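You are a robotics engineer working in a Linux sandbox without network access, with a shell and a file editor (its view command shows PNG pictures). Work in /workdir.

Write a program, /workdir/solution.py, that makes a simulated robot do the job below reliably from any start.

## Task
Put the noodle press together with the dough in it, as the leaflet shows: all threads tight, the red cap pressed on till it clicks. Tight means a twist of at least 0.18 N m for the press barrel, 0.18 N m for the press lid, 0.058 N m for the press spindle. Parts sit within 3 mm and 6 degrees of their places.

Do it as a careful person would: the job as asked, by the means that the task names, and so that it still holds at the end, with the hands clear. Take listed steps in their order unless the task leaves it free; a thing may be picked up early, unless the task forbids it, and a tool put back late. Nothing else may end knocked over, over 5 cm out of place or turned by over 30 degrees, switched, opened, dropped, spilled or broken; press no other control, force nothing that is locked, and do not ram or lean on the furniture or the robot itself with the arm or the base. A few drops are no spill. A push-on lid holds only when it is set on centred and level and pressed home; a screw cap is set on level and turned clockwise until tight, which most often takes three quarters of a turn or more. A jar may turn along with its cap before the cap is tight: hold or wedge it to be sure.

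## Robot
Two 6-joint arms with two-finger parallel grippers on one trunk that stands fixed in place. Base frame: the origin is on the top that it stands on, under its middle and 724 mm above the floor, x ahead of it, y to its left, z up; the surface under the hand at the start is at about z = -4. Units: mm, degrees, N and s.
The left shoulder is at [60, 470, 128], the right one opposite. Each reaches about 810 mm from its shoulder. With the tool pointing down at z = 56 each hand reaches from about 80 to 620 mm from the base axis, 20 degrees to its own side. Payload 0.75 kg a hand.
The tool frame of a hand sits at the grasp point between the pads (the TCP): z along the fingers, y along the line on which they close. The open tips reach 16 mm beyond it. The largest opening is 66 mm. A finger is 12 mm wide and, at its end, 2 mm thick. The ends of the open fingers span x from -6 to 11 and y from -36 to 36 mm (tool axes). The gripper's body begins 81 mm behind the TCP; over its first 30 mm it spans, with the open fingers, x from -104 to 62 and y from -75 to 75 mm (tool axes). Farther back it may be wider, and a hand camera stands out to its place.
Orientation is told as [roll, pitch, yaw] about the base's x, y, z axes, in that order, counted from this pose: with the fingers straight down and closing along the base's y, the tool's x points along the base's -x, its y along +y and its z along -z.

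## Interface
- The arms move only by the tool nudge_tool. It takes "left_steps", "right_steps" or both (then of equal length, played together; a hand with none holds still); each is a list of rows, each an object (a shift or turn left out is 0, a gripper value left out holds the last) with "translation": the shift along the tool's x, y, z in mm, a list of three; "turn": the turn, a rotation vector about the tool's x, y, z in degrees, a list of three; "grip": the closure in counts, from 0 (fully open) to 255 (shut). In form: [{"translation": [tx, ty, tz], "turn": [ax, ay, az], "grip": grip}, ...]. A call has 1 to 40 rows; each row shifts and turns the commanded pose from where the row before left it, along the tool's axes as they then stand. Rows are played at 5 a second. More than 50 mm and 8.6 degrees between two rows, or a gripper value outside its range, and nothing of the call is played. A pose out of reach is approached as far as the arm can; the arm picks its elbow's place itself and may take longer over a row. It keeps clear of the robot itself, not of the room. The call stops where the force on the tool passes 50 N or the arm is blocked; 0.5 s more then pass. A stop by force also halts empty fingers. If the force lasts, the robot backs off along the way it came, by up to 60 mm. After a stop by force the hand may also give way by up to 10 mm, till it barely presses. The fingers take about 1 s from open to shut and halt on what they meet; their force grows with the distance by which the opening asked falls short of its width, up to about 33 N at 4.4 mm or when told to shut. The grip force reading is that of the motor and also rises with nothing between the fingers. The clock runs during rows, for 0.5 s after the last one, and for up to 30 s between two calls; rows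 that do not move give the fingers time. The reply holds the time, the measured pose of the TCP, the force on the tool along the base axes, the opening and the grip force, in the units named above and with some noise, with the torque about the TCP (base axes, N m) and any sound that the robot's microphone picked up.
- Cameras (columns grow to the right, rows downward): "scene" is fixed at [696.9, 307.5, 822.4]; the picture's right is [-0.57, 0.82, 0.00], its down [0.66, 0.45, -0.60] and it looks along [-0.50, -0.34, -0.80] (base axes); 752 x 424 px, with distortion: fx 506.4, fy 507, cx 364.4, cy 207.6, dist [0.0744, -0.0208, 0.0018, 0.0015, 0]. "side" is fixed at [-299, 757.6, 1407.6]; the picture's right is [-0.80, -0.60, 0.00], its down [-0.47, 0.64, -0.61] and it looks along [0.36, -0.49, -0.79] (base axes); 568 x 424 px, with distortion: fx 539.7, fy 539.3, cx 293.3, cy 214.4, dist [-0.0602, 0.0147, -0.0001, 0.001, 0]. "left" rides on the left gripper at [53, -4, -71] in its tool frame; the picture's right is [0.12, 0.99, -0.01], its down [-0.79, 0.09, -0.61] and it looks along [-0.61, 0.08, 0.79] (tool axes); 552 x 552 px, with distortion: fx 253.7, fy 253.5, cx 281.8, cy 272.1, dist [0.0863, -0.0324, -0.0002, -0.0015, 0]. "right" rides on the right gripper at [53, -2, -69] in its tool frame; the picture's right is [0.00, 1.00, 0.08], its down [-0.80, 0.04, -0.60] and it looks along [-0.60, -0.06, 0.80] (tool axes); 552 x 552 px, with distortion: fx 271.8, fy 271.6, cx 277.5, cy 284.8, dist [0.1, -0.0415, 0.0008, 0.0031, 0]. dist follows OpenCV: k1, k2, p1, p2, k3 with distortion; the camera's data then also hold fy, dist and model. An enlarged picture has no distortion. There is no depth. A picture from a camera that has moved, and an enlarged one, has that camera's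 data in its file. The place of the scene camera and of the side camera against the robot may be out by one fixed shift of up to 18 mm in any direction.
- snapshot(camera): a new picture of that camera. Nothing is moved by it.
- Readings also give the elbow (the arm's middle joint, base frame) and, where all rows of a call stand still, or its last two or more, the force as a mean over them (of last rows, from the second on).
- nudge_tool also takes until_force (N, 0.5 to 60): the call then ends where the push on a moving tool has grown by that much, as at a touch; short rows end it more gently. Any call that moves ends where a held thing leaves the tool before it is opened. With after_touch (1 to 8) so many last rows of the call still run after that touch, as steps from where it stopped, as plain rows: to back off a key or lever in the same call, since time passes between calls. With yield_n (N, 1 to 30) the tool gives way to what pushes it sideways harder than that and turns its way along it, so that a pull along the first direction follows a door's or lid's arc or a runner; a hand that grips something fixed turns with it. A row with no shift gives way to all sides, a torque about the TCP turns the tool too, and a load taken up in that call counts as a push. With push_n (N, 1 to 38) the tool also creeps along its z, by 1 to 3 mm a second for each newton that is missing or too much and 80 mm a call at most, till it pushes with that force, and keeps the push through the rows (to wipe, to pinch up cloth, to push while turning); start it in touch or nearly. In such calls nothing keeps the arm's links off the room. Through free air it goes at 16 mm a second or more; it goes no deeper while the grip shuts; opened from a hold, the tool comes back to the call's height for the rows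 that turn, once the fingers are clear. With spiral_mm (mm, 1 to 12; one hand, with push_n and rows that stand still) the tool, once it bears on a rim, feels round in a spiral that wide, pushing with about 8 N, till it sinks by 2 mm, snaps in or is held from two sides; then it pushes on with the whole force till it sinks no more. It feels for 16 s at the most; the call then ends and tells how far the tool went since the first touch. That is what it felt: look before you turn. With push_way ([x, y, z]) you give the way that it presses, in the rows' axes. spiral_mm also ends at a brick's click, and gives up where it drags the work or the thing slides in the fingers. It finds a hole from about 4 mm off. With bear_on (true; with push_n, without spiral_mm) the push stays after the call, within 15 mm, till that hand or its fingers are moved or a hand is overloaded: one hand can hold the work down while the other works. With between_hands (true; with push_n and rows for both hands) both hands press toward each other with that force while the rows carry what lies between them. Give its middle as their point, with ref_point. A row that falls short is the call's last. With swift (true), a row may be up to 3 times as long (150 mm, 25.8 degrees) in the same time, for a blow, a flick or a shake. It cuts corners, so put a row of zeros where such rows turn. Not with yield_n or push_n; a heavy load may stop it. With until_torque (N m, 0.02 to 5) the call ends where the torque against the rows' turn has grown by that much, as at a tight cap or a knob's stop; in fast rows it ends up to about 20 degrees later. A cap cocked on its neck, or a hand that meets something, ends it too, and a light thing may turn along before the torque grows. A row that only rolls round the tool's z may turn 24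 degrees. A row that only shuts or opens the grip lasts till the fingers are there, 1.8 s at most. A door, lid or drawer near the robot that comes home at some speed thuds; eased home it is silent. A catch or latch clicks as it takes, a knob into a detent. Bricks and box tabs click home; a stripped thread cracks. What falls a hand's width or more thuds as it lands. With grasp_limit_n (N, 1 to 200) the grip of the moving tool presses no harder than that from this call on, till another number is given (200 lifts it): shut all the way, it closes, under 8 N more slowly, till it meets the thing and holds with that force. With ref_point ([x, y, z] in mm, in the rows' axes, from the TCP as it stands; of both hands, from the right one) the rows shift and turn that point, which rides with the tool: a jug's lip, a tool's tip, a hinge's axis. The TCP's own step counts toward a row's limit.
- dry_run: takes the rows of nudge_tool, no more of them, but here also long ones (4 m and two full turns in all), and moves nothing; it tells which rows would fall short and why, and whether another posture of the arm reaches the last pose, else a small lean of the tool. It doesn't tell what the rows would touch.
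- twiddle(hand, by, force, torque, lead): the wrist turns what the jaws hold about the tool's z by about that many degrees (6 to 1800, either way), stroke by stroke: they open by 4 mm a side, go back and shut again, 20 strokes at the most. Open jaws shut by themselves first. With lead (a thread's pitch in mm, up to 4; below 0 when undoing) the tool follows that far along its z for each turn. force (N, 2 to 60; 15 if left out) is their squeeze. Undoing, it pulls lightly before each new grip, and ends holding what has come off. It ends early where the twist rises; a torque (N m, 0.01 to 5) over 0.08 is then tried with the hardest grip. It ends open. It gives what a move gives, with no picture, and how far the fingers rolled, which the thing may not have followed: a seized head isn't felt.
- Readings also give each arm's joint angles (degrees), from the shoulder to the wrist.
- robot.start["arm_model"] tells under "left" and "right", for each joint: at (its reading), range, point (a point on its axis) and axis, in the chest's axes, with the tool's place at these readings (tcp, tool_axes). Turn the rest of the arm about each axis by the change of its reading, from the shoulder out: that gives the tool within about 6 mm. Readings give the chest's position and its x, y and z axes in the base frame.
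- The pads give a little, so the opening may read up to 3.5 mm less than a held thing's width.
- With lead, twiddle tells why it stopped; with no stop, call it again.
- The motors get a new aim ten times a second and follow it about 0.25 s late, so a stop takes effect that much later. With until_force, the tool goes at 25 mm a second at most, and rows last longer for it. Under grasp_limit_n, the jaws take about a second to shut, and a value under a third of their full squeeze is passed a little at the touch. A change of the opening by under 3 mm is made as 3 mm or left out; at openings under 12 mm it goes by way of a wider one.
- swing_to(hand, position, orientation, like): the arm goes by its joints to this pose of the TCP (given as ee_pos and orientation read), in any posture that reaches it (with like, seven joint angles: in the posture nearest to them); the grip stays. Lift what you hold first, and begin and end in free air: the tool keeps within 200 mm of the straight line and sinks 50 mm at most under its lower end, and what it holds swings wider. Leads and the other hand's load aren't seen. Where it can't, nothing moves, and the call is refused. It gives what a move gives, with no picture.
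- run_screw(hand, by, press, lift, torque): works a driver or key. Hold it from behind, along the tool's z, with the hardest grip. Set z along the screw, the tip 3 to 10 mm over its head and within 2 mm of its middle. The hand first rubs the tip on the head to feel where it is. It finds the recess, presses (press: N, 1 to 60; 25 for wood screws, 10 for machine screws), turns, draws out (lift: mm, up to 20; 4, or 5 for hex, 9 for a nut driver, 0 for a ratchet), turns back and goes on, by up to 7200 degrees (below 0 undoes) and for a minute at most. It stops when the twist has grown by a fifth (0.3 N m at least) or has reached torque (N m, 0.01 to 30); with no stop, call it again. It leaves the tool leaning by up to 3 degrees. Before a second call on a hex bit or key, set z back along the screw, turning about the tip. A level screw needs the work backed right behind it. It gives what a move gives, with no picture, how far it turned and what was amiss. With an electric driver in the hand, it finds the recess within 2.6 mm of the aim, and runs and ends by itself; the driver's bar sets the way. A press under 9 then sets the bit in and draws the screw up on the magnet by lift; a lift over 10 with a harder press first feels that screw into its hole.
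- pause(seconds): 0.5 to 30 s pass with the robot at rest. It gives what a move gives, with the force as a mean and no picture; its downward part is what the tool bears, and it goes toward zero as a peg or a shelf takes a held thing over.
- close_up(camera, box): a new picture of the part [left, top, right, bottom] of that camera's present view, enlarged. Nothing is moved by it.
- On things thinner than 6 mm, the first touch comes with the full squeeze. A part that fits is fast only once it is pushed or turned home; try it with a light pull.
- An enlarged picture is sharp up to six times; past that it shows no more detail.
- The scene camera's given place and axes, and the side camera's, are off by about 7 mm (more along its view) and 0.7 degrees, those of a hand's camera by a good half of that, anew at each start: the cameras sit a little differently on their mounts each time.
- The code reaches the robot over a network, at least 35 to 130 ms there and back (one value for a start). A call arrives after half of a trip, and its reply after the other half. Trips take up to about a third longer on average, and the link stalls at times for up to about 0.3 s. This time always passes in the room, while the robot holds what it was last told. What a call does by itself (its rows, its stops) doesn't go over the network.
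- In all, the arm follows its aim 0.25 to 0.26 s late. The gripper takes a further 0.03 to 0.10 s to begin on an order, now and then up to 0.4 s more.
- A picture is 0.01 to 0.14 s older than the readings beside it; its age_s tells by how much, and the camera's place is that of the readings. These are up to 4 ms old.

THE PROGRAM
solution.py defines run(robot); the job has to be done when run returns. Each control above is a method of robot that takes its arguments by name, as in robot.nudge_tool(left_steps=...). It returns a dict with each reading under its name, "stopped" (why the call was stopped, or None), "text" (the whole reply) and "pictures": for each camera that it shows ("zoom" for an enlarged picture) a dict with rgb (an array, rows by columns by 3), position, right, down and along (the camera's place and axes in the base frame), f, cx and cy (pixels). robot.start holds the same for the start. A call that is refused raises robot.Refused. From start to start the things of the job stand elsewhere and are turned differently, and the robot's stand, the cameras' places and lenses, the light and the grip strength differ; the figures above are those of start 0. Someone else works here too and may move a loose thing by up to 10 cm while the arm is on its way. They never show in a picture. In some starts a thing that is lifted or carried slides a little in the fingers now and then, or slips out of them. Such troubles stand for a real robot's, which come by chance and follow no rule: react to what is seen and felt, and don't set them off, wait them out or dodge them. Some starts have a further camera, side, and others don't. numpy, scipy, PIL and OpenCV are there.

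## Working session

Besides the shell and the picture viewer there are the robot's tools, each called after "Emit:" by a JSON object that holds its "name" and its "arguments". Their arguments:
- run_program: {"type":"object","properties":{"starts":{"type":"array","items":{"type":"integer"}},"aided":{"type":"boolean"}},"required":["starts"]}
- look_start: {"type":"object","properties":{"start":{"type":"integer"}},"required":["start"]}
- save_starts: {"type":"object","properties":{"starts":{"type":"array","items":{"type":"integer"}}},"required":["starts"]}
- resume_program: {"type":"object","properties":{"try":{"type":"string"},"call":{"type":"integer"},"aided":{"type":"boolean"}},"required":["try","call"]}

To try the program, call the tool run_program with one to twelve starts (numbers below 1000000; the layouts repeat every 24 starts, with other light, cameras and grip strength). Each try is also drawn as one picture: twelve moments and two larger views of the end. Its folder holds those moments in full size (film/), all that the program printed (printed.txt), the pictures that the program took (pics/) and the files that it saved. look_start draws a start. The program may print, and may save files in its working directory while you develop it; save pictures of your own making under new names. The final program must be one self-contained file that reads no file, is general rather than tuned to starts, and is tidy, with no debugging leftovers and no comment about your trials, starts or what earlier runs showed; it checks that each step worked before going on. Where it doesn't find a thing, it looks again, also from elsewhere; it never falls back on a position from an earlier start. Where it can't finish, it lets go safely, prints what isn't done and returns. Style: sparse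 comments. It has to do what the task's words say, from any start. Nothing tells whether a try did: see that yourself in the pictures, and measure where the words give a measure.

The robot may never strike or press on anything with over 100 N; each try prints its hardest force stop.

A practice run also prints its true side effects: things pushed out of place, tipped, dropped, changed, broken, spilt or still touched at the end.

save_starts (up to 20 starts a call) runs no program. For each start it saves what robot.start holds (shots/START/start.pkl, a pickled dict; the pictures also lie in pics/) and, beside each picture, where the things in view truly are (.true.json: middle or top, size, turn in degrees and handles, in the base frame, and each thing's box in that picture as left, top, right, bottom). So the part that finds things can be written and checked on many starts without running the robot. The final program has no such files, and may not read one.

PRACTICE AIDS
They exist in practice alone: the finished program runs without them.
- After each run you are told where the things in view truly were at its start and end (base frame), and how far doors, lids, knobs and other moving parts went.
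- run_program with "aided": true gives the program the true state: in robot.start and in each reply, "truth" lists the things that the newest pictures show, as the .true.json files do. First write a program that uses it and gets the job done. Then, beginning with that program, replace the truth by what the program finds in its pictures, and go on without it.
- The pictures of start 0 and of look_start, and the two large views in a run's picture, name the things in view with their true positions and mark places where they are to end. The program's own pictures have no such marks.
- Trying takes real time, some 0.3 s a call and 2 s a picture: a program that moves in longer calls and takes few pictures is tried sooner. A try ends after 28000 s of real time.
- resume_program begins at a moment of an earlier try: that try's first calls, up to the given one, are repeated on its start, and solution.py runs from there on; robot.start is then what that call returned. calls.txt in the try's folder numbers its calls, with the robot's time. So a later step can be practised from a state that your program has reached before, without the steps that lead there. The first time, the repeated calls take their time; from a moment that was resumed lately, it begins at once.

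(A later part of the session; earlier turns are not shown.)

Emit:
{"name": "run_program", "arguments": {"starts": [63,64,65,66], "aided": true}}

```text
start 63: the program ran to its end; ended at 1172 s after 610 calls; force stops 1, the hardest at 50 N; side effects: none; picture: runs/024_start63/film.png
truly, at the start (base frame, mm): noodle press stand middle [317.0, 22.0, 45.0], turned -18.0 degrees; brass noodle die middle [249.0, -126.0, 15.0], turned 37.0 degrees; noodle dough middle [321.0, 243.0, 34.0], turned -7.0 degrees; white piston middle [225.0, 306.0, 23.0], turned 162.0 degrees; black cross handle middle [279.0, -245.0, 24.0], turned -87.0 degrees; press barrel middle [425.0, 321.0, 38.0], turned -38.0 degrees; press lid middle [351.0, -194.0, 24.0], turned 142.0 degrees; press spindle middle [386.0, -262.0, 53.0], turned 29.0 degrees; red end cap middle [156.0, -98.0, 18.0], turned -64.0 degrees; beech board middle [310.0, -10.0, 15.0], turned -91.0 degrees; noodle press leaflet middle [579.0, -54.0, 132.0], turned -92.0 degrees
truly, at the end (base frame, mm): noodle press stand middle [362.0, -127.0, 45.0], turned -45.0 degrees; brass noodle die middle [362.0, -127.0, 80.0], turned -61.0 degrees; noodle dough middle [363.0, -126.0, 108.0], turned -79.0 degrees; white piston middle [362.0, -128.0, 144.0], turned 108.0 degrees; black cross handle middle [362.0, -127.0, 226.0], turned -118.0 degrees; press barrel middle [362.0, -127.0, 113.0], turned 59.0 degrees; press lid middle [362.0, -127.0, 160.0], turned -37.0 degrees; press spindle middle [362.0, -127.0, 199.0], turned 61.0 degrees; red end cap middle [362.0, -127.0, 240.0], turned -172.0 degrees; napkin middle [620.0, 435.0, 20.0], its own corners [[576.0, 320.0, 9.0], [614.0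, 398.0, 0.0], [656.0, 525.0, 0.0], [569.0, 411.0, 25.0]], 17% lying open
Setback: the right arm was stopped: stopped in row 6 (right hand): the held thing left the tool; the commanded pose is now the measured one
Setback: the right arm was stopped: stopped in row 6 (right hand): the force on the tool passed its limit at 50 N (the readings are from after the stop); the commanded pose is now the measured one
Setback: the left arm was stopped: stopped in row 8 (left hand): the held thing left the tool; the commanded pose is now the measured one
The noodle press is assembled.
calls 610 real 1516

start 64: the program ran to its end; ended at 490 s after 266 calls; force stops 6, the hardest at 72 N; side effects: np barrel on the floor; picture: runs/024_start64/film.png
truly, at the start (base frame, mm): noodle press stand middle [373.0, 63.0, 46.0], turned 80.0 degrees; brass noodle die middle [261.0, -18.0, 15.0], turned 63.0 degrees; noodle dough middle [438.0, -47.0, 35.0], turned 34.0 degrees; white piston middle [179.0, 56.0, 23.0], turned 7.0 degrees; black cross handle middle [319.0, -253.0, 25.0], turned 92.0 degrees; press barrel middle [285.0, 374.0, 38.0], turned -173.0 degrees; press lid middle [486.0, -306.0, 25.0], turned -21.0 degrees; press spindle middle [427.0, -264.0, 54.0], turned 115.0 degrees; red end cap middle [303.0, -123.0, 18.0], turned 92.0 degrees; beech board middle [343.0, -3.0, 15.0], turned -85.0 degrees; noodle press leaflet middle [624.0, 4.0, 132.0], turned -86.0 degrees
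truly, at the end (base frame, mm): noodle press stand middle [318.0, 12.0, 46.0], turned 79.0 degrees; brass noodle die middle [402.0, -148.0, 15.0], turned 43.0 degrees; noodle dough middle [438.0, -47.0, 35.0], turned 34.0 degrees; white piston middle [179.0, 56.0, 23.0], turned 7.0 degrees; black cross handle middle [319.0, -253.0, 25.0], turned 92.0 degrees; press barrel middle [-895.0, 450.0, -693.0], turned 108.0 degrees; press lid middle [486.0, -306.0, 25.0], turned -21.0 degrees; press spindle middle [427.0, -264.0, 54.0], turned 115.0 degrees; red end cap middle [384.0, -351.0, 18.0], turned 53.0 degrees; napkin middle [634.0, 459.0, 20.0], its own corners [[597.0, 340.0, 8.0], [629.0, 421.0, 0.0], [663.0, 551.0, 0.0], [584.0, 431.0, 25.0]], 17% lying open
Setback: there is no room to build the press
Setback: the right arm was stopped: stopped in row 7 (right hand): the force on the tool passed its limit at 72 N (the readings are from after the stop); the commanded pose is now the measured one
Setback: the right arm was stopped: stopped in row 5 (right hand): the force on the tool passed its limit at 64 N (the readings are from after the stop); the commanded pose is now the measured one
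Setback: the right arm was stopped: stopped in row 10 (right hand): the force on the tool passed its limit at 50 N (the readings are from after the stop); the commanded pose is now the measured one
Setback: the right arm was stopped: stopped in row 8 (right hand): the force on the tool passed its limit at 50 N (the readings are from after the stop); the commanded pose is now the measured one
Setback: the right arm was stopped: stopped in row 10 (right hand): the force on the tool passed its limit at 50 N (the readings are from after the stop); the commanded pose is now the measured one
Setback: the right arm was stopped: stopped in row 8 (right hand): the force on the tool passed its limit at 50 N (the readings are from after the stop); the commanded pose is now the measured one
Not done: die, barrel, dough, piston, lid, spindle, handle, cap not fitted.
calls 266 real 586

start 65: the program ran to its end; ended at 191 s after 83 calls; force stops 0; side effects: none; picture: runs/024_start65/film.png
truly, at the start (base frame, mm): noodle press stand middle [390.0, 28.0, 46.0], turned 167.0 degrees; brass noodle die middle [192.0, 281.0, 15.0], turned 72.0 degrees; noodle dough middle [352.0, 256.0, 34.0], turned -168.0 degrees; white piston middle [181.0, 48.0, 23.0], turned -92.0 degrees; black cross handle middle [293.0, -282.0, 24.0], turned -89.0 degrees; press barrel middle [304.0, 344.0, 36.0], turned -41.0 degrees; press lid middle [435.0, 174.0, 25.0], turned 97.0 degrees; press spindle middle [395.0, -299.0, 54.0], turned -33.0 degrees; red end cap middle [230.0, -97.0, 18.0], turned -104.0 degrees; beech board middle [328.0, -38.0, 15.0], turned -89.0 degrees; noodle press leaflet middle [602.0, -58.0, 131.0], turned -88.0 degrees
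truly, at the end (base frame, mm): noodle press stand middle [388.0, 23.0, 46.0], turned 166.0 degrees; brass noodle die middle [192.0, 281.0, 15.0], turned 72.0 degrees; noodle dough middle [352.0, 256.0, 34.0], turned -168.0 degrees; white piston middle [181.0, 48.0, 23.0], turned -92.0 degrees; black cross handle middle [293.0, -282.0, 24.0], turned -89.0 degrees; press barrel middle [309.0, 345.0, 36.0], turned 10.0 degrees; press lid middle [435.0, 174.0, 25.0], turned 97.0 degrees; press spindle middle [395.0, -300.0, 54.0], turned -33.0 degrees; red end cap middle [230.0, -97.0, 18.0], turned -104.0 degrees; napkin middle [626.0, 407.0, 19.0], its own corners [[587.0, 289.0, 8.0], [621.0, 370.0, -1.0], [657.0, 498.0, -1.0], [575.0, 381.0, 24.0]], 17% lying open
Setback: the right arm was stopped: stopped in row 7 (right hand): the held thing left the tool; the commanded pose is now the measured one
              ~~~~~~~~~~~~~^^^^^^
  File "solution.py", line 891, in on_press
    return apart(self.middle(part), self.stand.pose[:3, 3]) < 40 and self.middle(part)[2] > self.level + 55
                                    ^^^^^^^^^^^^^^^
  File "solution.py", line 807, in pose
    arm, q, load, relative = self.anchor
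    ^^^^^^^^^^^^^^^^^^^^^^
TypeError: cannot unpack non-iterable NoneType object

calls 83 real 222

start 66: the program ran to its end; ended at 543 s after 189 calls; force stops 0; side effects: none; picture: runs/024_start66/film.png
truly, at the start (base frame, mm): noodle press stand middle [307.0, 4.0, 46.0], turned -140.0 degrees; brass noodle die middle [184.0, 223.0, 16.0], turned -153.0 degrees; noodle dough middle [441.0, 334.0, 35.0], turned -52.0 degrees; white piston middle [248.0, 202.0, 24.0], turned 155.0 degrees; black cross handle middle [314.0, -238.0, 25.0], turned 79.0 degrees; press barrel middle [298.0, 140.0, 39.0], turned 19.0 degrees; press lid middle [471.0, -110.0, 25.0], turned 42.0 degrees; press spindle middle [424.0, -229.0, 54.0], turned -117.0 degrees; red end cap middle [267.0, -197.0, 19.0], turned -141.0 degrees; beech board middle [334.0, 11.0, 16.0], turned -83.0 degrees; noodle press leaflet middle [612.0, 43.0, 133.0], turned -83.0 degrees
truly, at the end (base frame, mm): noodle press stand middle [307.0, 4.0, 46.0], turned -140.0 degrees; brass noodle die middle [184.0, 223.0, 16.0], turned -153.0 degrees; noodle dough middle [441.0, 334.0, 35.0], turned -52.0 degrees; white piston middle [248.0, 202.0, 24.0], turned 155.0 degrees; black cross handle middle [314.0, -238.0, 25.0], turned 79.0 degrees; press barrel middle [298.0, 140.0, 39.0], turned 19.0 degrees; press lid middle [471.0, -110.0, 25.0], turned 42.0 degrees; press spindle middle [424.0, -229.0, 54.0], turned -117.0 degrees; red end cap middle [267.0, -197.0, 19.0], turned -141.0 degrees; napkin middle [585.0, 490.0, 21.0], its own corners [[557.0, 370.0, 9.0], [583.0, 453.0, 1.0], [608.0, 584.0, 1.0], [537.0, 460.0, 26.0]], 17% lying open
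Setback: there is no way to move the cap
Setback: there is no way to move the cap
Setback: there is no way to move the cap
Setback: there is no way to move the cap
Setback: there is no way to move the cap
Setback: there is no way to move the cap
Setback: there is no way to move the cap
Not done: die, barrel, dough, piston, lid, spindle, handle, cap not fitted.
calls 189 real 615
```

```bash
cd /workdir/runs; for s in 63 64 65 66; do echo == $s; grep -h "scale\|site" 024_start$s/log.txt | head -3| cut -c1-150; done; grep -h "SEAT\|TT\|!!\|##" 024_start63/log.txt | cut -c1-150; grep -B9 -A2 "left the tool; the commanded pose is now the measured one$" 024_start6[35]/log.txt -h | grep -v "!!" | cut -c1-200 | head -70
```

```text
== 63
[67] scale 0.933 0.932 level 12.0 [11.0, 79.0] <[306.   -7.4   0. ] z[0. 0.] h-1>
[67]   site [ 364.32 -128.25   11.99]
[98]   site [ 364.32 -128.25   11.8 ]
== 64
[61] scale 0.970 0.961 level 10.7 [11.0, 82.0] <[343.7  -4.    0. ] z[0. 0.] h5>
[61]   site [ 261.56 -101.22   10.74]
[78]   site [260.72 -91.25  12.43]
== 65
[61] scale 0.966 0.971 level 7.4 [10.0, 82.0] <[326.6 -43.4   0. ] z[0. 0.] h0>
[61]   site [ 387.41 -163.01    7.39]
== 66
[61] scale 0.940 0.943 level 13.1 [11.0, 81.0] <[335.1  18.3   0. ] z[0. 0.] h6>
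[61]   site [263.44 -60.2   13.05]
[81]   site [263.44 -60.2   13.05]
[77]     ## nudge_tool stopped in row 6 (right hand): the held thing left the tool; the commanded pose is now the measured one
[77]     !! the right arm was stopped: stopped in row 6 (right hand): the held thing left the tool; the commanded pose is now the measured one
[77]    !! the right arm was stopped: stopped in row 6 (right hand): the held thing left the tool; the commanded pose is now the measured one
[77]   !! the right arm was stopped: stopped in row 6 (right hand): the held thing left the tool; the commanded pose is now the measured one
[77]  !! the right arm was stopped: stopped in row 6 (right hand): the held thing left the tool; the commanded pose is now the measured one
[132]     ## nudge_tool stopped in row 6 (right hand): the force on the tool passed its limit at 50 N (the readings are from after the stop); the comm
[132]     !! the right arm was stopped: stopped in row 6 (right hand): the force on the tool passed its limit at 50 N (the readings are from after the
[132]    !! the right arm was stopped: stopped in row 6 (right hand): the force on the tool passed its limit at 50 N (the readings are from after the 
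[132]   !! the right arm was stopped: stopped in row 6 (right hand): the force on the tool passed its limit at 50 N (the readings are from after the s
[132]  !! the right arm was stopped: stopped in row 6 (right hand): the force on the tool passed its limit at 50 N (the readings are from after the st
[208]   SEAT die [-0.65 -0.46  0.61] across 0.50 along -0.88 tilt 0.3
[209]  TT die off [ 0. -1.] tilt 0 dz -0.2 stand [364.0, -128.0, 45.0] -40.0
[221]    ## nudge_tool heard: thud | stopped in row 8 (left hand): the held thing left the tool; the commanded pose is now the measured one
[221]    !! the left arm was stopped: stopped in row 8 (left hand): the held thing left the tool; the commanded pose is now the measured one
[221]   !! the left arm was stopped: stopped in row 8 (left hand): the held thing left the tool; the commanded pose is now the measured one
[221]  !! the left arm was stopped: stopped in row 8 (left hand): the held thing left the tool; the commanded pose is now the measured one
[317]   ## nudge_tool stopped in row 19 (right hand): the torque grew by the amount asked; the commanded pose is now the measured one
[330]   SEAT barrel [-0.3  -0.36  0.15] across 0.40 along -0.29 tilt 0.1
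[331]  TT barrel off [0. 0.] tilt 0 dz -0.8 stand [363.0, -127.0, 45.0] -44.0
[374]   SEAT dough [ 0.51  0.3  -0.06] across 0.55 along 0.22 tilt 0.0
[375]  TT dough off [1. 1.] tilt 0 dz -0.5 stand [363.0, -127.0, 45.0] -44.0
[418]   SEAT piston [-0.19 -0.55 -1.18] across 0.95 along 0.91 tilt 0.2
[419]  TT piston off [0. 0.] tilt 0 dz -1.1 stand [363.0, -127.0, 45.0] -44.0
[470]   ## nudge_tool stopped in row 19 (right hand): the torque grew by the amount asked; the commanded pose is now the measured one
[485]   SEAT lid [-0.01  0.02  0.23] across 0.11 along -0.20 tilt 0.3
[486]  TT lid off [0. 0.] tilt 0 dz -0.1 stand [363.0, -127.0, 45.0] -45.0
[531]   ## nudge_tool stopped in row 34 (right hand): the torque grew by the amount asked; the commanded pose is now the measured one
[545]   SEAT spindle [ 0.4  -0.65 -2.19] across 0.02 along 2.32 tilt 0.4
[546]  TT spindle off [0. 0.] tilt 0 dz -0.3 stand [362.0, -127.0, 45.0] -45.0
[575]   SEAT handle [-0.16  0.15 -0.19] across 0.23 along 0.18 tilt 0.2
[576]  TT handle off [0. 0.] tilt 0 dz -0.7 stand [362.0, -127.0, 45.0] -45.0
[595]    ## nudge_tool heard: snap
[601]   SEAT cap [-0.8   0.69  3.25] across 0.12 along -3.42 tilt 0.0
[602]  TT cap off [0. 0.] tilt 0 dz 0.3 stand [362.0, -127.0, 45.0] -45.0
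[74]     TRUE barrel [425.0, 321.0, 38.0] -35.0 93 
[74]     gap (0,200) <[ 348.9 -193.1   46. ] z[0.1 0.1] h-140> F[0.27, 1.13, 3.08] M[-0.12, -0.04, -0.09] gap 22.9 32.7N
[75]     TRUE barrel [439.0, 338.0, 38.0] 47.0 93 
[75]     TRUE lid [350.0, -195.0, 46.0] 142.0 0 
[75]     glide miss [0.72 0.88 3.17] <[ 348.2 -193.9   67.8] z[-0.2 -0.2] h-140> F[-0.3, -0.6, -6.3] M[0.02, -0.08, 0.1] gap 22.9 32.3N
[76]     fit s=0.79 n=399 [ 0.22 -0.02  0.28 -0.17 -0.06  0.  ] <[ 348.1 -194.1   33.7] z[0.3 0.2] h-0>
[76]     held True <[ 0.3  0.  34.4] z[-0.1 -0.1] h-139>
[76]    set_down right <[215.3 -56.2  12. ] z[0. 0.] h60>
[77]     TRUE lid [352.0, -194.0, 24.0] 149.0 0 
[77]     ## nudge_tool stopped in row 6 (right hand): the held thing left the tool; the commanded pose is now the measured one
[77] come_clear
[77]  held False <[ 0.3  0.  34.4] z[-0.1 -0.1] h-139>
--
[217]    glide miss [ 0.35  0.27 -0.8 ] <[440.7 335.3  42.7] z[ 0.2 -0.3] h141> F[1.2, -0.8, 4.3] M[0.07, 0.05, 0.07] gap 65.9 0.1N
[217]    settle True 3 [ 0.35  0.27 -0.8   0.05 -0.03  0.11]
[218]    gap (0,200) <[441.  335.3  42.1] z[ 0.2 -0.2] h141> F[0.02, 0.21, 3.73] M[0.06, -0.06, 0.13] gap 49.6 33.1N
[219]    TRUE barrel [438.0, 338.0, 59.0] 47.0 93 
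[219]    glide miss [ 0.35 -0.29  2.99] <[440.7 335.5  64.1] z[-0.  -0.2] h141> F[0.6, -0.7, -6.2] M[0.04, -0.09, 0.06] gap 49.6 32.8N
[220]    fit s=0.81 n=628 [-0.07 -0.09  0.15 -0.04  0.02  0.17] <[401.7 366.2  61.1] z[ 44.7 -35.7] h-38>
[220]    held True <[49.5 -0.2  2.8] z[-57.2   0.1] h-178>
[220]   set_down left <[224.6 107.3  43.7] z[ -9.9 -56.3] h-100>
[221]    TRUE barrel [440.0, 323.0, 38.0] 51.0 93 
[221]    ## nudge_tool heard: thud | stopped in row 8 (left hand): the held thing left the tool; the commanded pose is now the measured one
[221] come_clear
[221]  held False <[49.5 -0.2  2.8] z[-57.2   0.1] h-178>
--
[71]     glide miss [ 0.51 -1.06 -1.3 ] <[385.2  22.7  88.1] z[ 9.7 17.1] h-120> F[-0.7, -1.3, 1.8] M[0.04, -0.11, -0.02] gap 66.0 0.0N
[71]     settle True 5 [ 0.51 -1.06 -1.3  -0.16 -0.05 -0.04]
[72]     gap (0,200) <[385.8  22.4  87.8] z[ 9.9 17. ] h-120> F[-0.1, -0.92, 2.67] M[-0.16, -0.01, 0.08] gap 50.9 31.6N
[73]     TRUE stand [387.0, 24.0, 55.0] 167.0 1 
[73]     glide miss [ 2.08  4.73 15.61] <[384.   18.2  97.2] z[ 9.  15.5] h-120> F[-2.0, -2.8, -14.9] M[0.22, -0.1, 0.05] gap 50.9 31.4N
[74]     fit s=0.75 n=678 [-0.01 -0.07  0.66  0.12 -0.74 -0.04] <[383.7  18.4  16.2] z[0.5 1. ] h0>
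[74]     held True <[25.3 -0.2 77.2] z[-19.    0.1] h-119>
[74]    set_down right <[ 387.4 -163.     7.4] z[0. 0.] h-140>
[75]     TRUE stand [388.0, 23.0, 46.0] 166.0 0 
[75]     ## nudge_tool heard: thud | stopped in row 7 (right hand): the held thing left the tool; the commanded pose is now the measured one
[75] come_clear
[75]  held False <[25.3 -0.2 77.2] z[-19.    0.1] h-119>
```

```bash
cd /workdir/runs; grep -h "TRUE barrel" 024_start6[456]/log.txt | cut -c1-150; echo; awk -F'[][]' '$2>=61 && $2<=175' 024_start64/log.txt | grep -v "find\|fit s\|locate\|settle\|   !!" | cut -c1-170 | head -120
```

```text
[68]     TRUE barrel [285.0, 374.0, 38.0] 173.0 93 
[69]     TRUE barrel [231.0, 701.0, -668.0] 41.0 75 
[70]     TRUE barrel [282.0, 694.0, -556.0] 44.0 20 
[71]     TRUE barrel [-634.0, 1223.0, -693.0] 30.0 93 
[72]     TRUE barrel [-653.0, 1212.0, -693.0] 22.0 93 
[73]     TRUE barrel [-908.0, 879.0, -693.0] -112.0 93 
[74]     TRUE barrel [-935.0, 604.0, -693.0] 74.0 93 
[75]      TRUE barrel [-920.0, 527.0, -693.0] -81.0 93 
[76]      TRUE barrel [-897.0, 456.0, -693.0] 109.0 93 
[77]      TRUE barrel [-895.0, 450.0, -693.0] 108.0 93 
[69]     TRUE barrel [304.0, 344.0, 36.0] 10.0 90 
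[70]     TRUE barrel [309.0, 345.0, 36.0] 10.0 90 

[61] scale 0.970 0.961 level 10.7 [11.0, 82.0] <[343.7  -4.    0. ] z[0. 0.] h5>
[61] SAVED ready call 61 real 183
[61] fit die
[61]  place_stand
[61]   site [ 261.56 -101.22   10.74]
[61]   move die
[61]    take right die (5.50,45.80,0,0,3.00)
[63]     gap (60.43) <[ 451.1 -221.   301.1] z[13.9 -0. ] h0> F[-7.93, -5.54, -6.27] M[-0.04, 0.02, -0.08] gap 60.1 0.1N
[66]     glide miss [ 0.32 -1.12 -1.6 ] <[265.4 -16.   45.3] z[0.2 0.2] h-120> F[1.2, 1.1, 4.0] M[-0.12, 0.02, 0.1] gap 60.1 0.1N
[67]     glide miss [-0.07 -0.75 -0.73] <[265.8 -16.3  32.4] z[0.2 0.2] h-120> F[1.1, 3.0, 3.3] M[-0.09, 0.01, -0.11] gap 60.1 0.1N
[68]     TRUE barrel [285.0, 374.0, 38.0] 173.0 93 
[68]     gap (0,200) <[265.6 -16.5  31.6] z[0.2 0.1] h-120> F[-0.64, 0.12, 3.68] M[0.1, -0.16, -0.08] gap 42.9 32.6N
[69]     TRUE die [260.0, -19.0, 37.0] 64.0 1 
[69]     TRUE barrel [231.0, 701.0, -668.0] 41.0 75 
[69]     ## nudge_tool heard: thud
[69]     glide miss [0.7  1.48 3.24] <[265.  -17.8  53.3] z[-0.2 -0.6] h-120> F[-0.6, -1.2, -5.7] M[0.08, -0.07, -0.08] gap 42.9 33.1N
[70]     TRUE barrel [282.0, 694.0, -556.0] 44.0 20 
[70]     held True <[ 2.9 -0.1 19.8] z[-0.2 -0.6] h-120>
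[70]    set_down right <[ 406.1 -149.3   10.7] z[0. 0.] h40>
[71]     TRUE die [405.0, -150.0, 39.0] 43.0 0 
[71]     TRUE barrel [-634.0, 1223.0, -693.0] 30.0 93 
[71]     ## nudge_tool heard: thud
[72]     TRUE barrel [-653.0, 1212.0, -693.0] 22.0 93 
[72]     held True <[ 2.9 -0.1 19.9] z[-0.2 -0.3] h-120>
[73]     TRUE die [403.0, -146.0, 22.0] 43.0 0 
[73]     TRUE barrel [-908.0, 879.0, -693.0] -112.0 93 
[73]     glide miss [-0.01 -1.53 -0.6 ] <[ 408.2 -145.8   39.2] z[0.2 0.1] h-140> F[2.3, 1.5, 2.5] M[-0.03, 0.1, 0.06] gap 42.9 33.0N
[74]     TRUE die [403.0, -146.0, 15.0] 43.0 0 
[74]     TRUE barrel [-935.0, 604.0, -693.0] 74.0 93 
[74]     glide miss [ 0.33 -1.63 -4.49] <[ 407.8 -145.7   32.1] z[0.4 0.2] h-140> F[2.8, 1.0, 9.9] M[-0.17, 0.28, 0.06] gap 42.9 33.3N
[74]     let_go right 60.21
[75]      TRUE barrel [-920.0, 527.0, -693.0] -81.0 93 
[76]      TRUE barrel [-897.0, 456.0, -693.0] 109.0 93 
[76]      gap (60.21) <[ 408.4 -145.2   31.7] z[0.6 0.3] h-140> F[7.13, 6.36, -0.17] M[-0.06, 0.05, 0.08] gap 59.8 0.0N
[77]      TRUE barrel [-895.0, 450.0, -693.0] 108.0 93 
[77]      glide miss [0.55 0.02 1.74] <[ 407.6 -145.4   59.5] z[0.3 0.2] h-140> F[-1.2, -0.6, -5.5] M[0.05, -0.1, -0.03] gap 59.8 0.0N
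[78]   site [260.72 -91.25  12.43]
[78]   move cap
[78]    take right die (5.50,45.80,0,0,3.00)
[79]     gap (60.12) <[ 407.7 -145.1   59.7] z[0.4 0.2] h-141> F[-0.71, -0.4, -4.93] M[0.0, -0.12, -0.01] gap 59.8 0.0N
[82]     glide miss [ 0.03 -0.58 -1.53] <[ 407.7 -144.3   46.6] z[-0.  0.] h-140> F[0.8, 1.6, 3.1] M[-0.1, 0.03, -0.08] gap 59.8 0.1N
[83]     glide miss [-0.66  0.29 -1.31] <[ 408.4 -145.1   34.4] z[0.1 0.1] h-140> F[1.2, 2.0, 2.7] M[-0.11, 0.01, -0.05] gap 59.8 0.0N
[84]     glide miss [1.17 0.71 2.73] <[ 406.6 -145.5   39.3] z[-0.2 -0.2] h-140> F[-0.3, -1.4, -5.0] M[0.07, -0.05, 0.02] gap 59.8 0.0N
[85]     glide miss [-0.5   0.11 -0.43] <[ 408.2 -144.9   33.5] z[ 0.1 -0. ] h-140> F[1.6, 1.5, 3.1] M[-0.04, 0.08, 0.02] gap 59.8 0.1N
[86]     gap (0,200) <[ 408.5 -144.9   33.1] z[0.2 0. ] h-140> F[0.98, 0.66, 3.39] M[-0.01, -0.16, 0.15] gap 42.9 33.3N
[87]     TRUE die [401.0, -147.0, 37.0] 43.0 0 
[87]     glide miss [1.82 0.75 3.56] <[ 406.8 -145.6   54.5] z[-0.2 -0.2] h-140> F[-0.5, -0.6, -5.9] M[0.04, -0.06, -0.02] gap 42.9 33.1N
[88]     held True <[ 3.1 -0.1 20.3] z[-0.1 -0.2] h-119>
[88]    set_down right <[ 406.1 -149.3   12.4] z[0. 0.] h40>
[89]     TRUE die [403.0, -147.0, 40.0] 43.0 0 
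[90]     held True <[ 3.1 -0.1 20.3] z[-0.2 -0.2] h-119>
[91]     TRUE die [403.0, -148.0, 24.0] 43.0 0 
[91]     glide miss [-0.71 -0.38 -1.33] <[ 408.9 -146.9   42.1] z[0.3 0.1] h-140> F[1.1, 0.7, 1.4] M[-0.01, 0.09, 0.11] gap 42.9 33.0N
[92]     TRUE die [403.0, -149.0, 15.0] 43.0 0 
[92]     glide miss [-0.07  0.44 -3.29] <[ 408.3 -147.7   33.1] z[0.4 0.1] h-140> F[3.9, 3.3, 11.5] M[0.02, 0.32, 0.14] gap 42.9 33.1N
[92]     let_go right 60.09
[94]      gap (60.09) <[ 408.8 -147.9   33.2] z[0.6 0.1] h-140> F[3.57, 3.01, -0.12] M[0.1, -0.06, 0.06] gap 59.8 0.0N
[95]      glide miss [0.83 0.68 2.48] <[ 407.8 -148.6   60.2] z[ 0.3 -0.2] h-140> F[0.4, -0.7, -4.6] M[0.07, -0.04, 0.06] gap 59.8 0.0N
[96]   site [260.72 -91.25  12.71]
[96]   move cap
[96]    take right die (5.50,45.80,0,0,3.00)
[97]     gap (60.08) <[ 407.8 -148.5   60.3] z[ 0.4 -0.2] h-140> F[-0.14, -0.6, -5.14] M[0.06, -0.06, -0.01] gap 59.8 0.2N
[100]     glide miss [-0.66 -0.83 -1.77] <[ 408.6 -146.3   47.1] z[0.1 0.1] h-140> F[0.7, 1.3, 3.3] M[-0.13, 0.03, -0.04] gap 59.8 0.1N
[101]     glide miss [-0.25 -0.57 -1.2 ] <[ 408.2 -146.6   34.5] z[0.2 0.2] h-140> F[0.7, 1.8, 2.9] M[-0.09, 0.03, -0.04] gap 59.8 0.1N
[102]     glide miss [0.66 0.43 1.64] <[ 407.4 -147.5   40.6] z[-0.1 -0.2] h-140> F[0.0, 1.1, -5.2] M[0.07, -0.03, 0.1] gap 59.8 0.2N
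[103]     glide miss [ 0.72 -0.01  0.81] <[ 407.2 -147.1   32.5] z[0.1 0.2] h-140> F[0.3, 1.0, 3.5] M[-0.08, 0.05, 0.15] gap 59.8 0.0N
[104]     gap (0,200) <[ 406.6 -147.6   31.3] z[-0.2  0. ] h-140> F[-1.62, -1.22, 2.05] M[0.18, -0.01, 0.05] gap 42.9 32.9N
[105]     TRUE die [401.0, -149.0, 37.0] 43.0 1 
[105]     glide miss [1.46 1.39 3.45] <[ 405.3 -148.8   52.8] z[-0.6 -0.4] h-140> F[-0.7, -0.6, -6.8] M[0.09, -0.04, 0.0] gap 42.9 33.2N
[106]     held True <[ 1.4 -0.2 18.4] z[0.  0.1] h-119>
[106]    set_down right <[ 406.1 -149.3   12.7] z[0. 0.] h40>
[107]     TRUE die [404.0, -148.0, 42.0] 43.0 0 
[108]     held True <[ 1.3 -0.2 18.4] z[0.1 0.1] h-119>
[109]     TRUE die [404.0, -148.0, 25.0] 43.0 0 
[109]     glide miss [-1.32 -0.7  -1.53] <[ 408.3 -147.6   40.6] z[-0. -0.] h-140> F[1.8, 1.6, 2.3] M[-0.1, 0.05, -0.06] gap 42.9 33.3N
[110]     TRUE die [403.0, -149.0, 15.0] 43.0 0 
[110]     glide miss [-0.41  0.13 -3.2 ] <[ 407.4 -148.4   31.3] z[-0.   0.1] h-140> F[3.6, 4.0, 9.2] M[-0.03, 0.25, 0.0] gap 42.9 32.6N
[110]     let_go right 60.06
[112]      gap (60.06) <[ 407.6 -148.3   30.8] z[0.1 0.1] h-140> F[6.41, 5.92, -0.94] M[-0.08, 0.07, 0.0] gap 59.8 0.1N
[113]      glide miss [1.59 1.28 0.53] <[ 406.1 -149.6   59.7] z[-0.3 -0.1] h-140> F[-1.3, -0.3, -4.6] M[0.12, -0.01, -0.06] gap 59.8 0.1N
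[114]   site [260.72 -91.25  12.96]
[114]   move cap
[114]    take right die (5.50,45.80,0,0,3.00)
[115]     gap (60.05) <[ 406.1 -149.5   59.8] z[-0.2 -0.2] h-140> F[-0.49, -0.36, -5.17] M[0.12, -0.05, -0.09] gap 59.8 0.1N
[118]     glide miss [-1.17 -1.72 -1.  ] <[ 409.8 -145.4   46.6] z[0.  0.3] h-140> F[1.4, 2.3, 3.4] M[-0.08, 0.04, -0.01] gap 59.8 0.0N
[119]     glide miss [-0.51 -0.71 -1.33] <[ 409.1 -146.4   34.9] z[0.1 0.3] h-140> F[1.9, 2.4, 3.2] M[-0.15, 0.0, 0.0] gap 59.8 0.1N
[120]     glide miss [0.06 0.15 1.11] <[ 408.6 -147.2   41.4] z[-0.1 -0. ] h-140> F[-1.2, -1.1, -4.3] M[0.06, -0.09, 0.05] gap 59.8 0.1N
[121]     glide miss [-0.87  0.01 -1.18] <[ 409.4 -147.1   34.8] z[0.3 0.2] h-140> F[1.9, 1.4, 2.6] M[-0.05, 0.07, 0.08] gap 59.8 0.0N
[122]     gap (0,200) <[ 409.2 -146.8   33.9] z[0.2 0.2] h-140> F[2.81, 2.04, 4.92] M[-0.06, 0.21, 0.05] gap 42.9 32.9N
[123]     TRUE die [402.0, -149.0, 37.0] 43.0 0 
[123]     glide miss [0.96 0.76 2.63] <[ 408.4 -147.5   56.3] z[-0.2 -0.2] h-140> F[0.0, -1.1, -5.7] M[0.08, -0.04, 0.03] gap 42.9 32.5N
[124]     held True <[ 3.4 -0.2 21.1] z[-0.2  0. ] h-119>
[124]    set_down right <[ 406.1 -149.3   13. ] z[0. 0.] h40>
[126]     held True <[ 3.4 -0.2 21.1] z[-0.2  0.1] h-119>
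[127]     TRUE die [404.0, -148.0, 25.0] 43.0 0 
[127]     glide miss [-0.69 -0.58 -1.82] <[ 409.2 -146.5   43.9] z[0.2 0.3] h-140> F[0.6, 1.6, 2.5] M[-0.12, 0.0, -0.07] gap 42.9 32.8N
[128]     TRUE die [404.0, -149.0, 15.0] 43.0 0 
[128]     glide miss [-1.14  0.25 -2.98] <[ 409.6 -147.3   34.1] z[0.4 0.4] h-140> F[0.7, 0.6, 5.5] M[-0.13, 0.15, -0.01] gap 42.9 33.3N
[128]     let_go right 60.04
[130]      gap (60.04) <[ 410.3 -146.8   34.2] z[0.6 0.6] h-140> F[5.63, 5.01, -0.03] M[-0.06, 0.09, 0.01] gap 59.8 0.1N
[131]      glide miss [1.37 0.94 1.56] <[ 408.8 -148.    62.2] z[0.2 0.3] h-140> F[0.8, -0.8, -5.3] M[0.11, 0.0, -0.05] gap 59.8 0.0N
[132]   site [260.72 -91.25  13.12]
[132]   move cap
[132]    take right die (5.50,45.80,0,0,3.00)
[133]     gap (60.03) <[ 408.8 -148.    62.2] z[0.2 0.3] h-140> F[-0.59, -0.33, -5.19] M[0.07, -0.04, -0.05] gap 59.8 0.0N
[136]     glide miss [-0.55  0.25 -1.79] <[ 409.7 -147.5   47.5] z[0.2 0.1] h-140> F[0.7, 1.8, 3.5] M[0.0, 0.1, 0.03] gap 59.8 0.1N
[137]     glide miss [-0.66 -0.56 -0.43] <[ 409.8 -146.7   34.2] z[0.  0.2] h-140> F[1.2, 1.0, 2.9] M[-0.1, 0.03, -0.03] gap 59.8 0.0N
[138]     gap (0,200) <[ 410.2 -146.5   33.8] z[0.2 0.3] h-140> F[0.7, 0.17, 3.2] M[0.01, -0.13, 0.02] gap 42.9 32.8N
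[139]     TRUE die [402.0, -150.0, 37.0] 43.0 0 
[139]     glide miss [2.05 0.91 3.68] <[ 408.2 -147.3   55.1] z[0.  0.2] h-140> F[-0.9, -0.3, -5.8] M[0.01, -0.1, -0.06] gap 42.9 33.5N
[140]     held True <[ 4.1 -0.1 20.5] z[-0.1 -0. ] h-119>
[140]    set_down right <[ 406.1 -149.3   13.1] z[0. 0.] h40>
[141]     TRUE die [402.0, -150.0, 40.0] 43.0 1 
[142]     held True <[ 4.1 -0.2 20.5] z[-0.2  0.1] h-119>
[143]     TRUE die [404.0, -149.0, 24.0] 43.0 0 
[143]     glide miss [-1.57  0.47 -1.18] <[ 410.6 -147.1   42.8] z[0.2 0.1] h-140> F[0.2, 2.1, 2.8] M[-0.02, 0.06, -0.03] gap 42.9 32.8N
[144]     TRUE die [404.0, -149.0, 15.0] 43.0 0 
[144]     glide miss [-1.83  0.09 -3.13] <[ 410.8 -146.7   33.8] z[0.3 0.2] h-140> F[4.0, 1.2, 6.9] M[0.0, 0.22, 0.11] gap 42.9 32.7N
[144]     let_go right 60.03
[146]      gap (60.03) <[ 411.3 -146.    33.7] z[0.4 0.3] h-140> F[2.6, 2.47, -0.55] M[-0.07, -0.01, -0.02] gap 59.8 0.0N
```

```bash
cd /workdir/runs; sed -n '72,76p' 024_start63/calls.txt | cut -c1-150; sed -n '66,71p' 024_start64/calls.txt| cut -c1-150;  sed -n '67,71p' 024_start65/calls.txt| cut -c1-150; for d in 02[23]_*; do echo $d $(tail -1 $d/calls.txt | cut -c1-30) $(grep -h TRUE $d/log.txt | cut -c1-60); done; ls 024_start64 | grep -v "^o0" | head -20; ls 024_start64/film; for d in 00[4-9]_* 010* 011*; do echo $d $(tail -1 $d/calls.txt | cut -c1-30) $(grep -h "TRUE barrel" $d/log.txt 2>/dev/null| head -2| cut -c1-60); done
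```

```text
72 189.7 s nudge_tool
73 191.3 s nudge_tool
74 192.9 s nudge_tool
75 195.0 s nudge_tool
76 195.1 s close_up
66 171.9 s nudge_tool
67 173.5 s nudge_tool
68 175.1 s nudge_tool
69 177.1 s nudge_tool
70 177.1 s close_up
71 181.2 s nudge_tool
67 165.6 s nudge_tool
68 166.9 s nudge_tool
69 168.3 s nudge_tool
70 170.0 s nudge_tool
71 171.4 s nudge_tool
022_start48 55 103.6 s nudge_tool [51] TRUE die [282.0, -143.0, 12.0] -11.0 0
022_start49 55 101.9 s nudge_tool
022_start50 55 98.7 s nudge_tool
023_start51 55 100.3 s nudge_tool
023_start52 47 85.9 s nudge_tool
023_start53 55 101.5 s nudge_tool
023_start54 55 101.0 s nudge_tool
023_start55 55 100.8 s nudge_tool
023_start56 55 100.3 s nudge_tool
023_start57 55 100.7 s nudge_tool
023_start58 51 87.2 s nudge_tool
023_start59 55 100.2 s nudge_tool
023_start60 55 100.8 s nudge_tool
023_start61 55 99.4 s nudge_tool
023_start62 55 102.1 s nudge_tool
calls.txt
film
film.png
fits.pkl
log.txt
pics
printed.txt
solution.py
state_ready.pkl
00_0s.png
01_22s.png
02_66s.png
03_92s.png
04_117s.png
05_164s.png
06_194s.png
07_230s.png
08_271s.png
09_362s.png
10_430s.png
11_490s.png
004_start11 322 224.0 s swing_to
004_start2 314 209.7 s swing_to
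004_start4 342 226.7 s swing_to
005_start2 296 358.3 s nudge_tool
005_start29 296 374.9 s nudge_tool
006_start0 44 75.8 s close_up
006_start14 45 87.9 s close_up
006_start9 66 119.6 s close_up
007_start0 124 302.5 s nudge_tool
007_start14 93 239.5 s nudge_tool
007_start9 135 300.9 s nudge_tool
008_start14 94 240.6 s pause
009_start1 379 438.2 s pause
009_start5 379 421.2 s pause
010_start9 76 141.7 s close_up
011_start9 140 236.1 s close_up [81] TRUE barrel [353.0, 229.0, 38.0] -21.0 93 [82] TRUE barrel [351.0, 230.0, 60.0] -21.0 92
```

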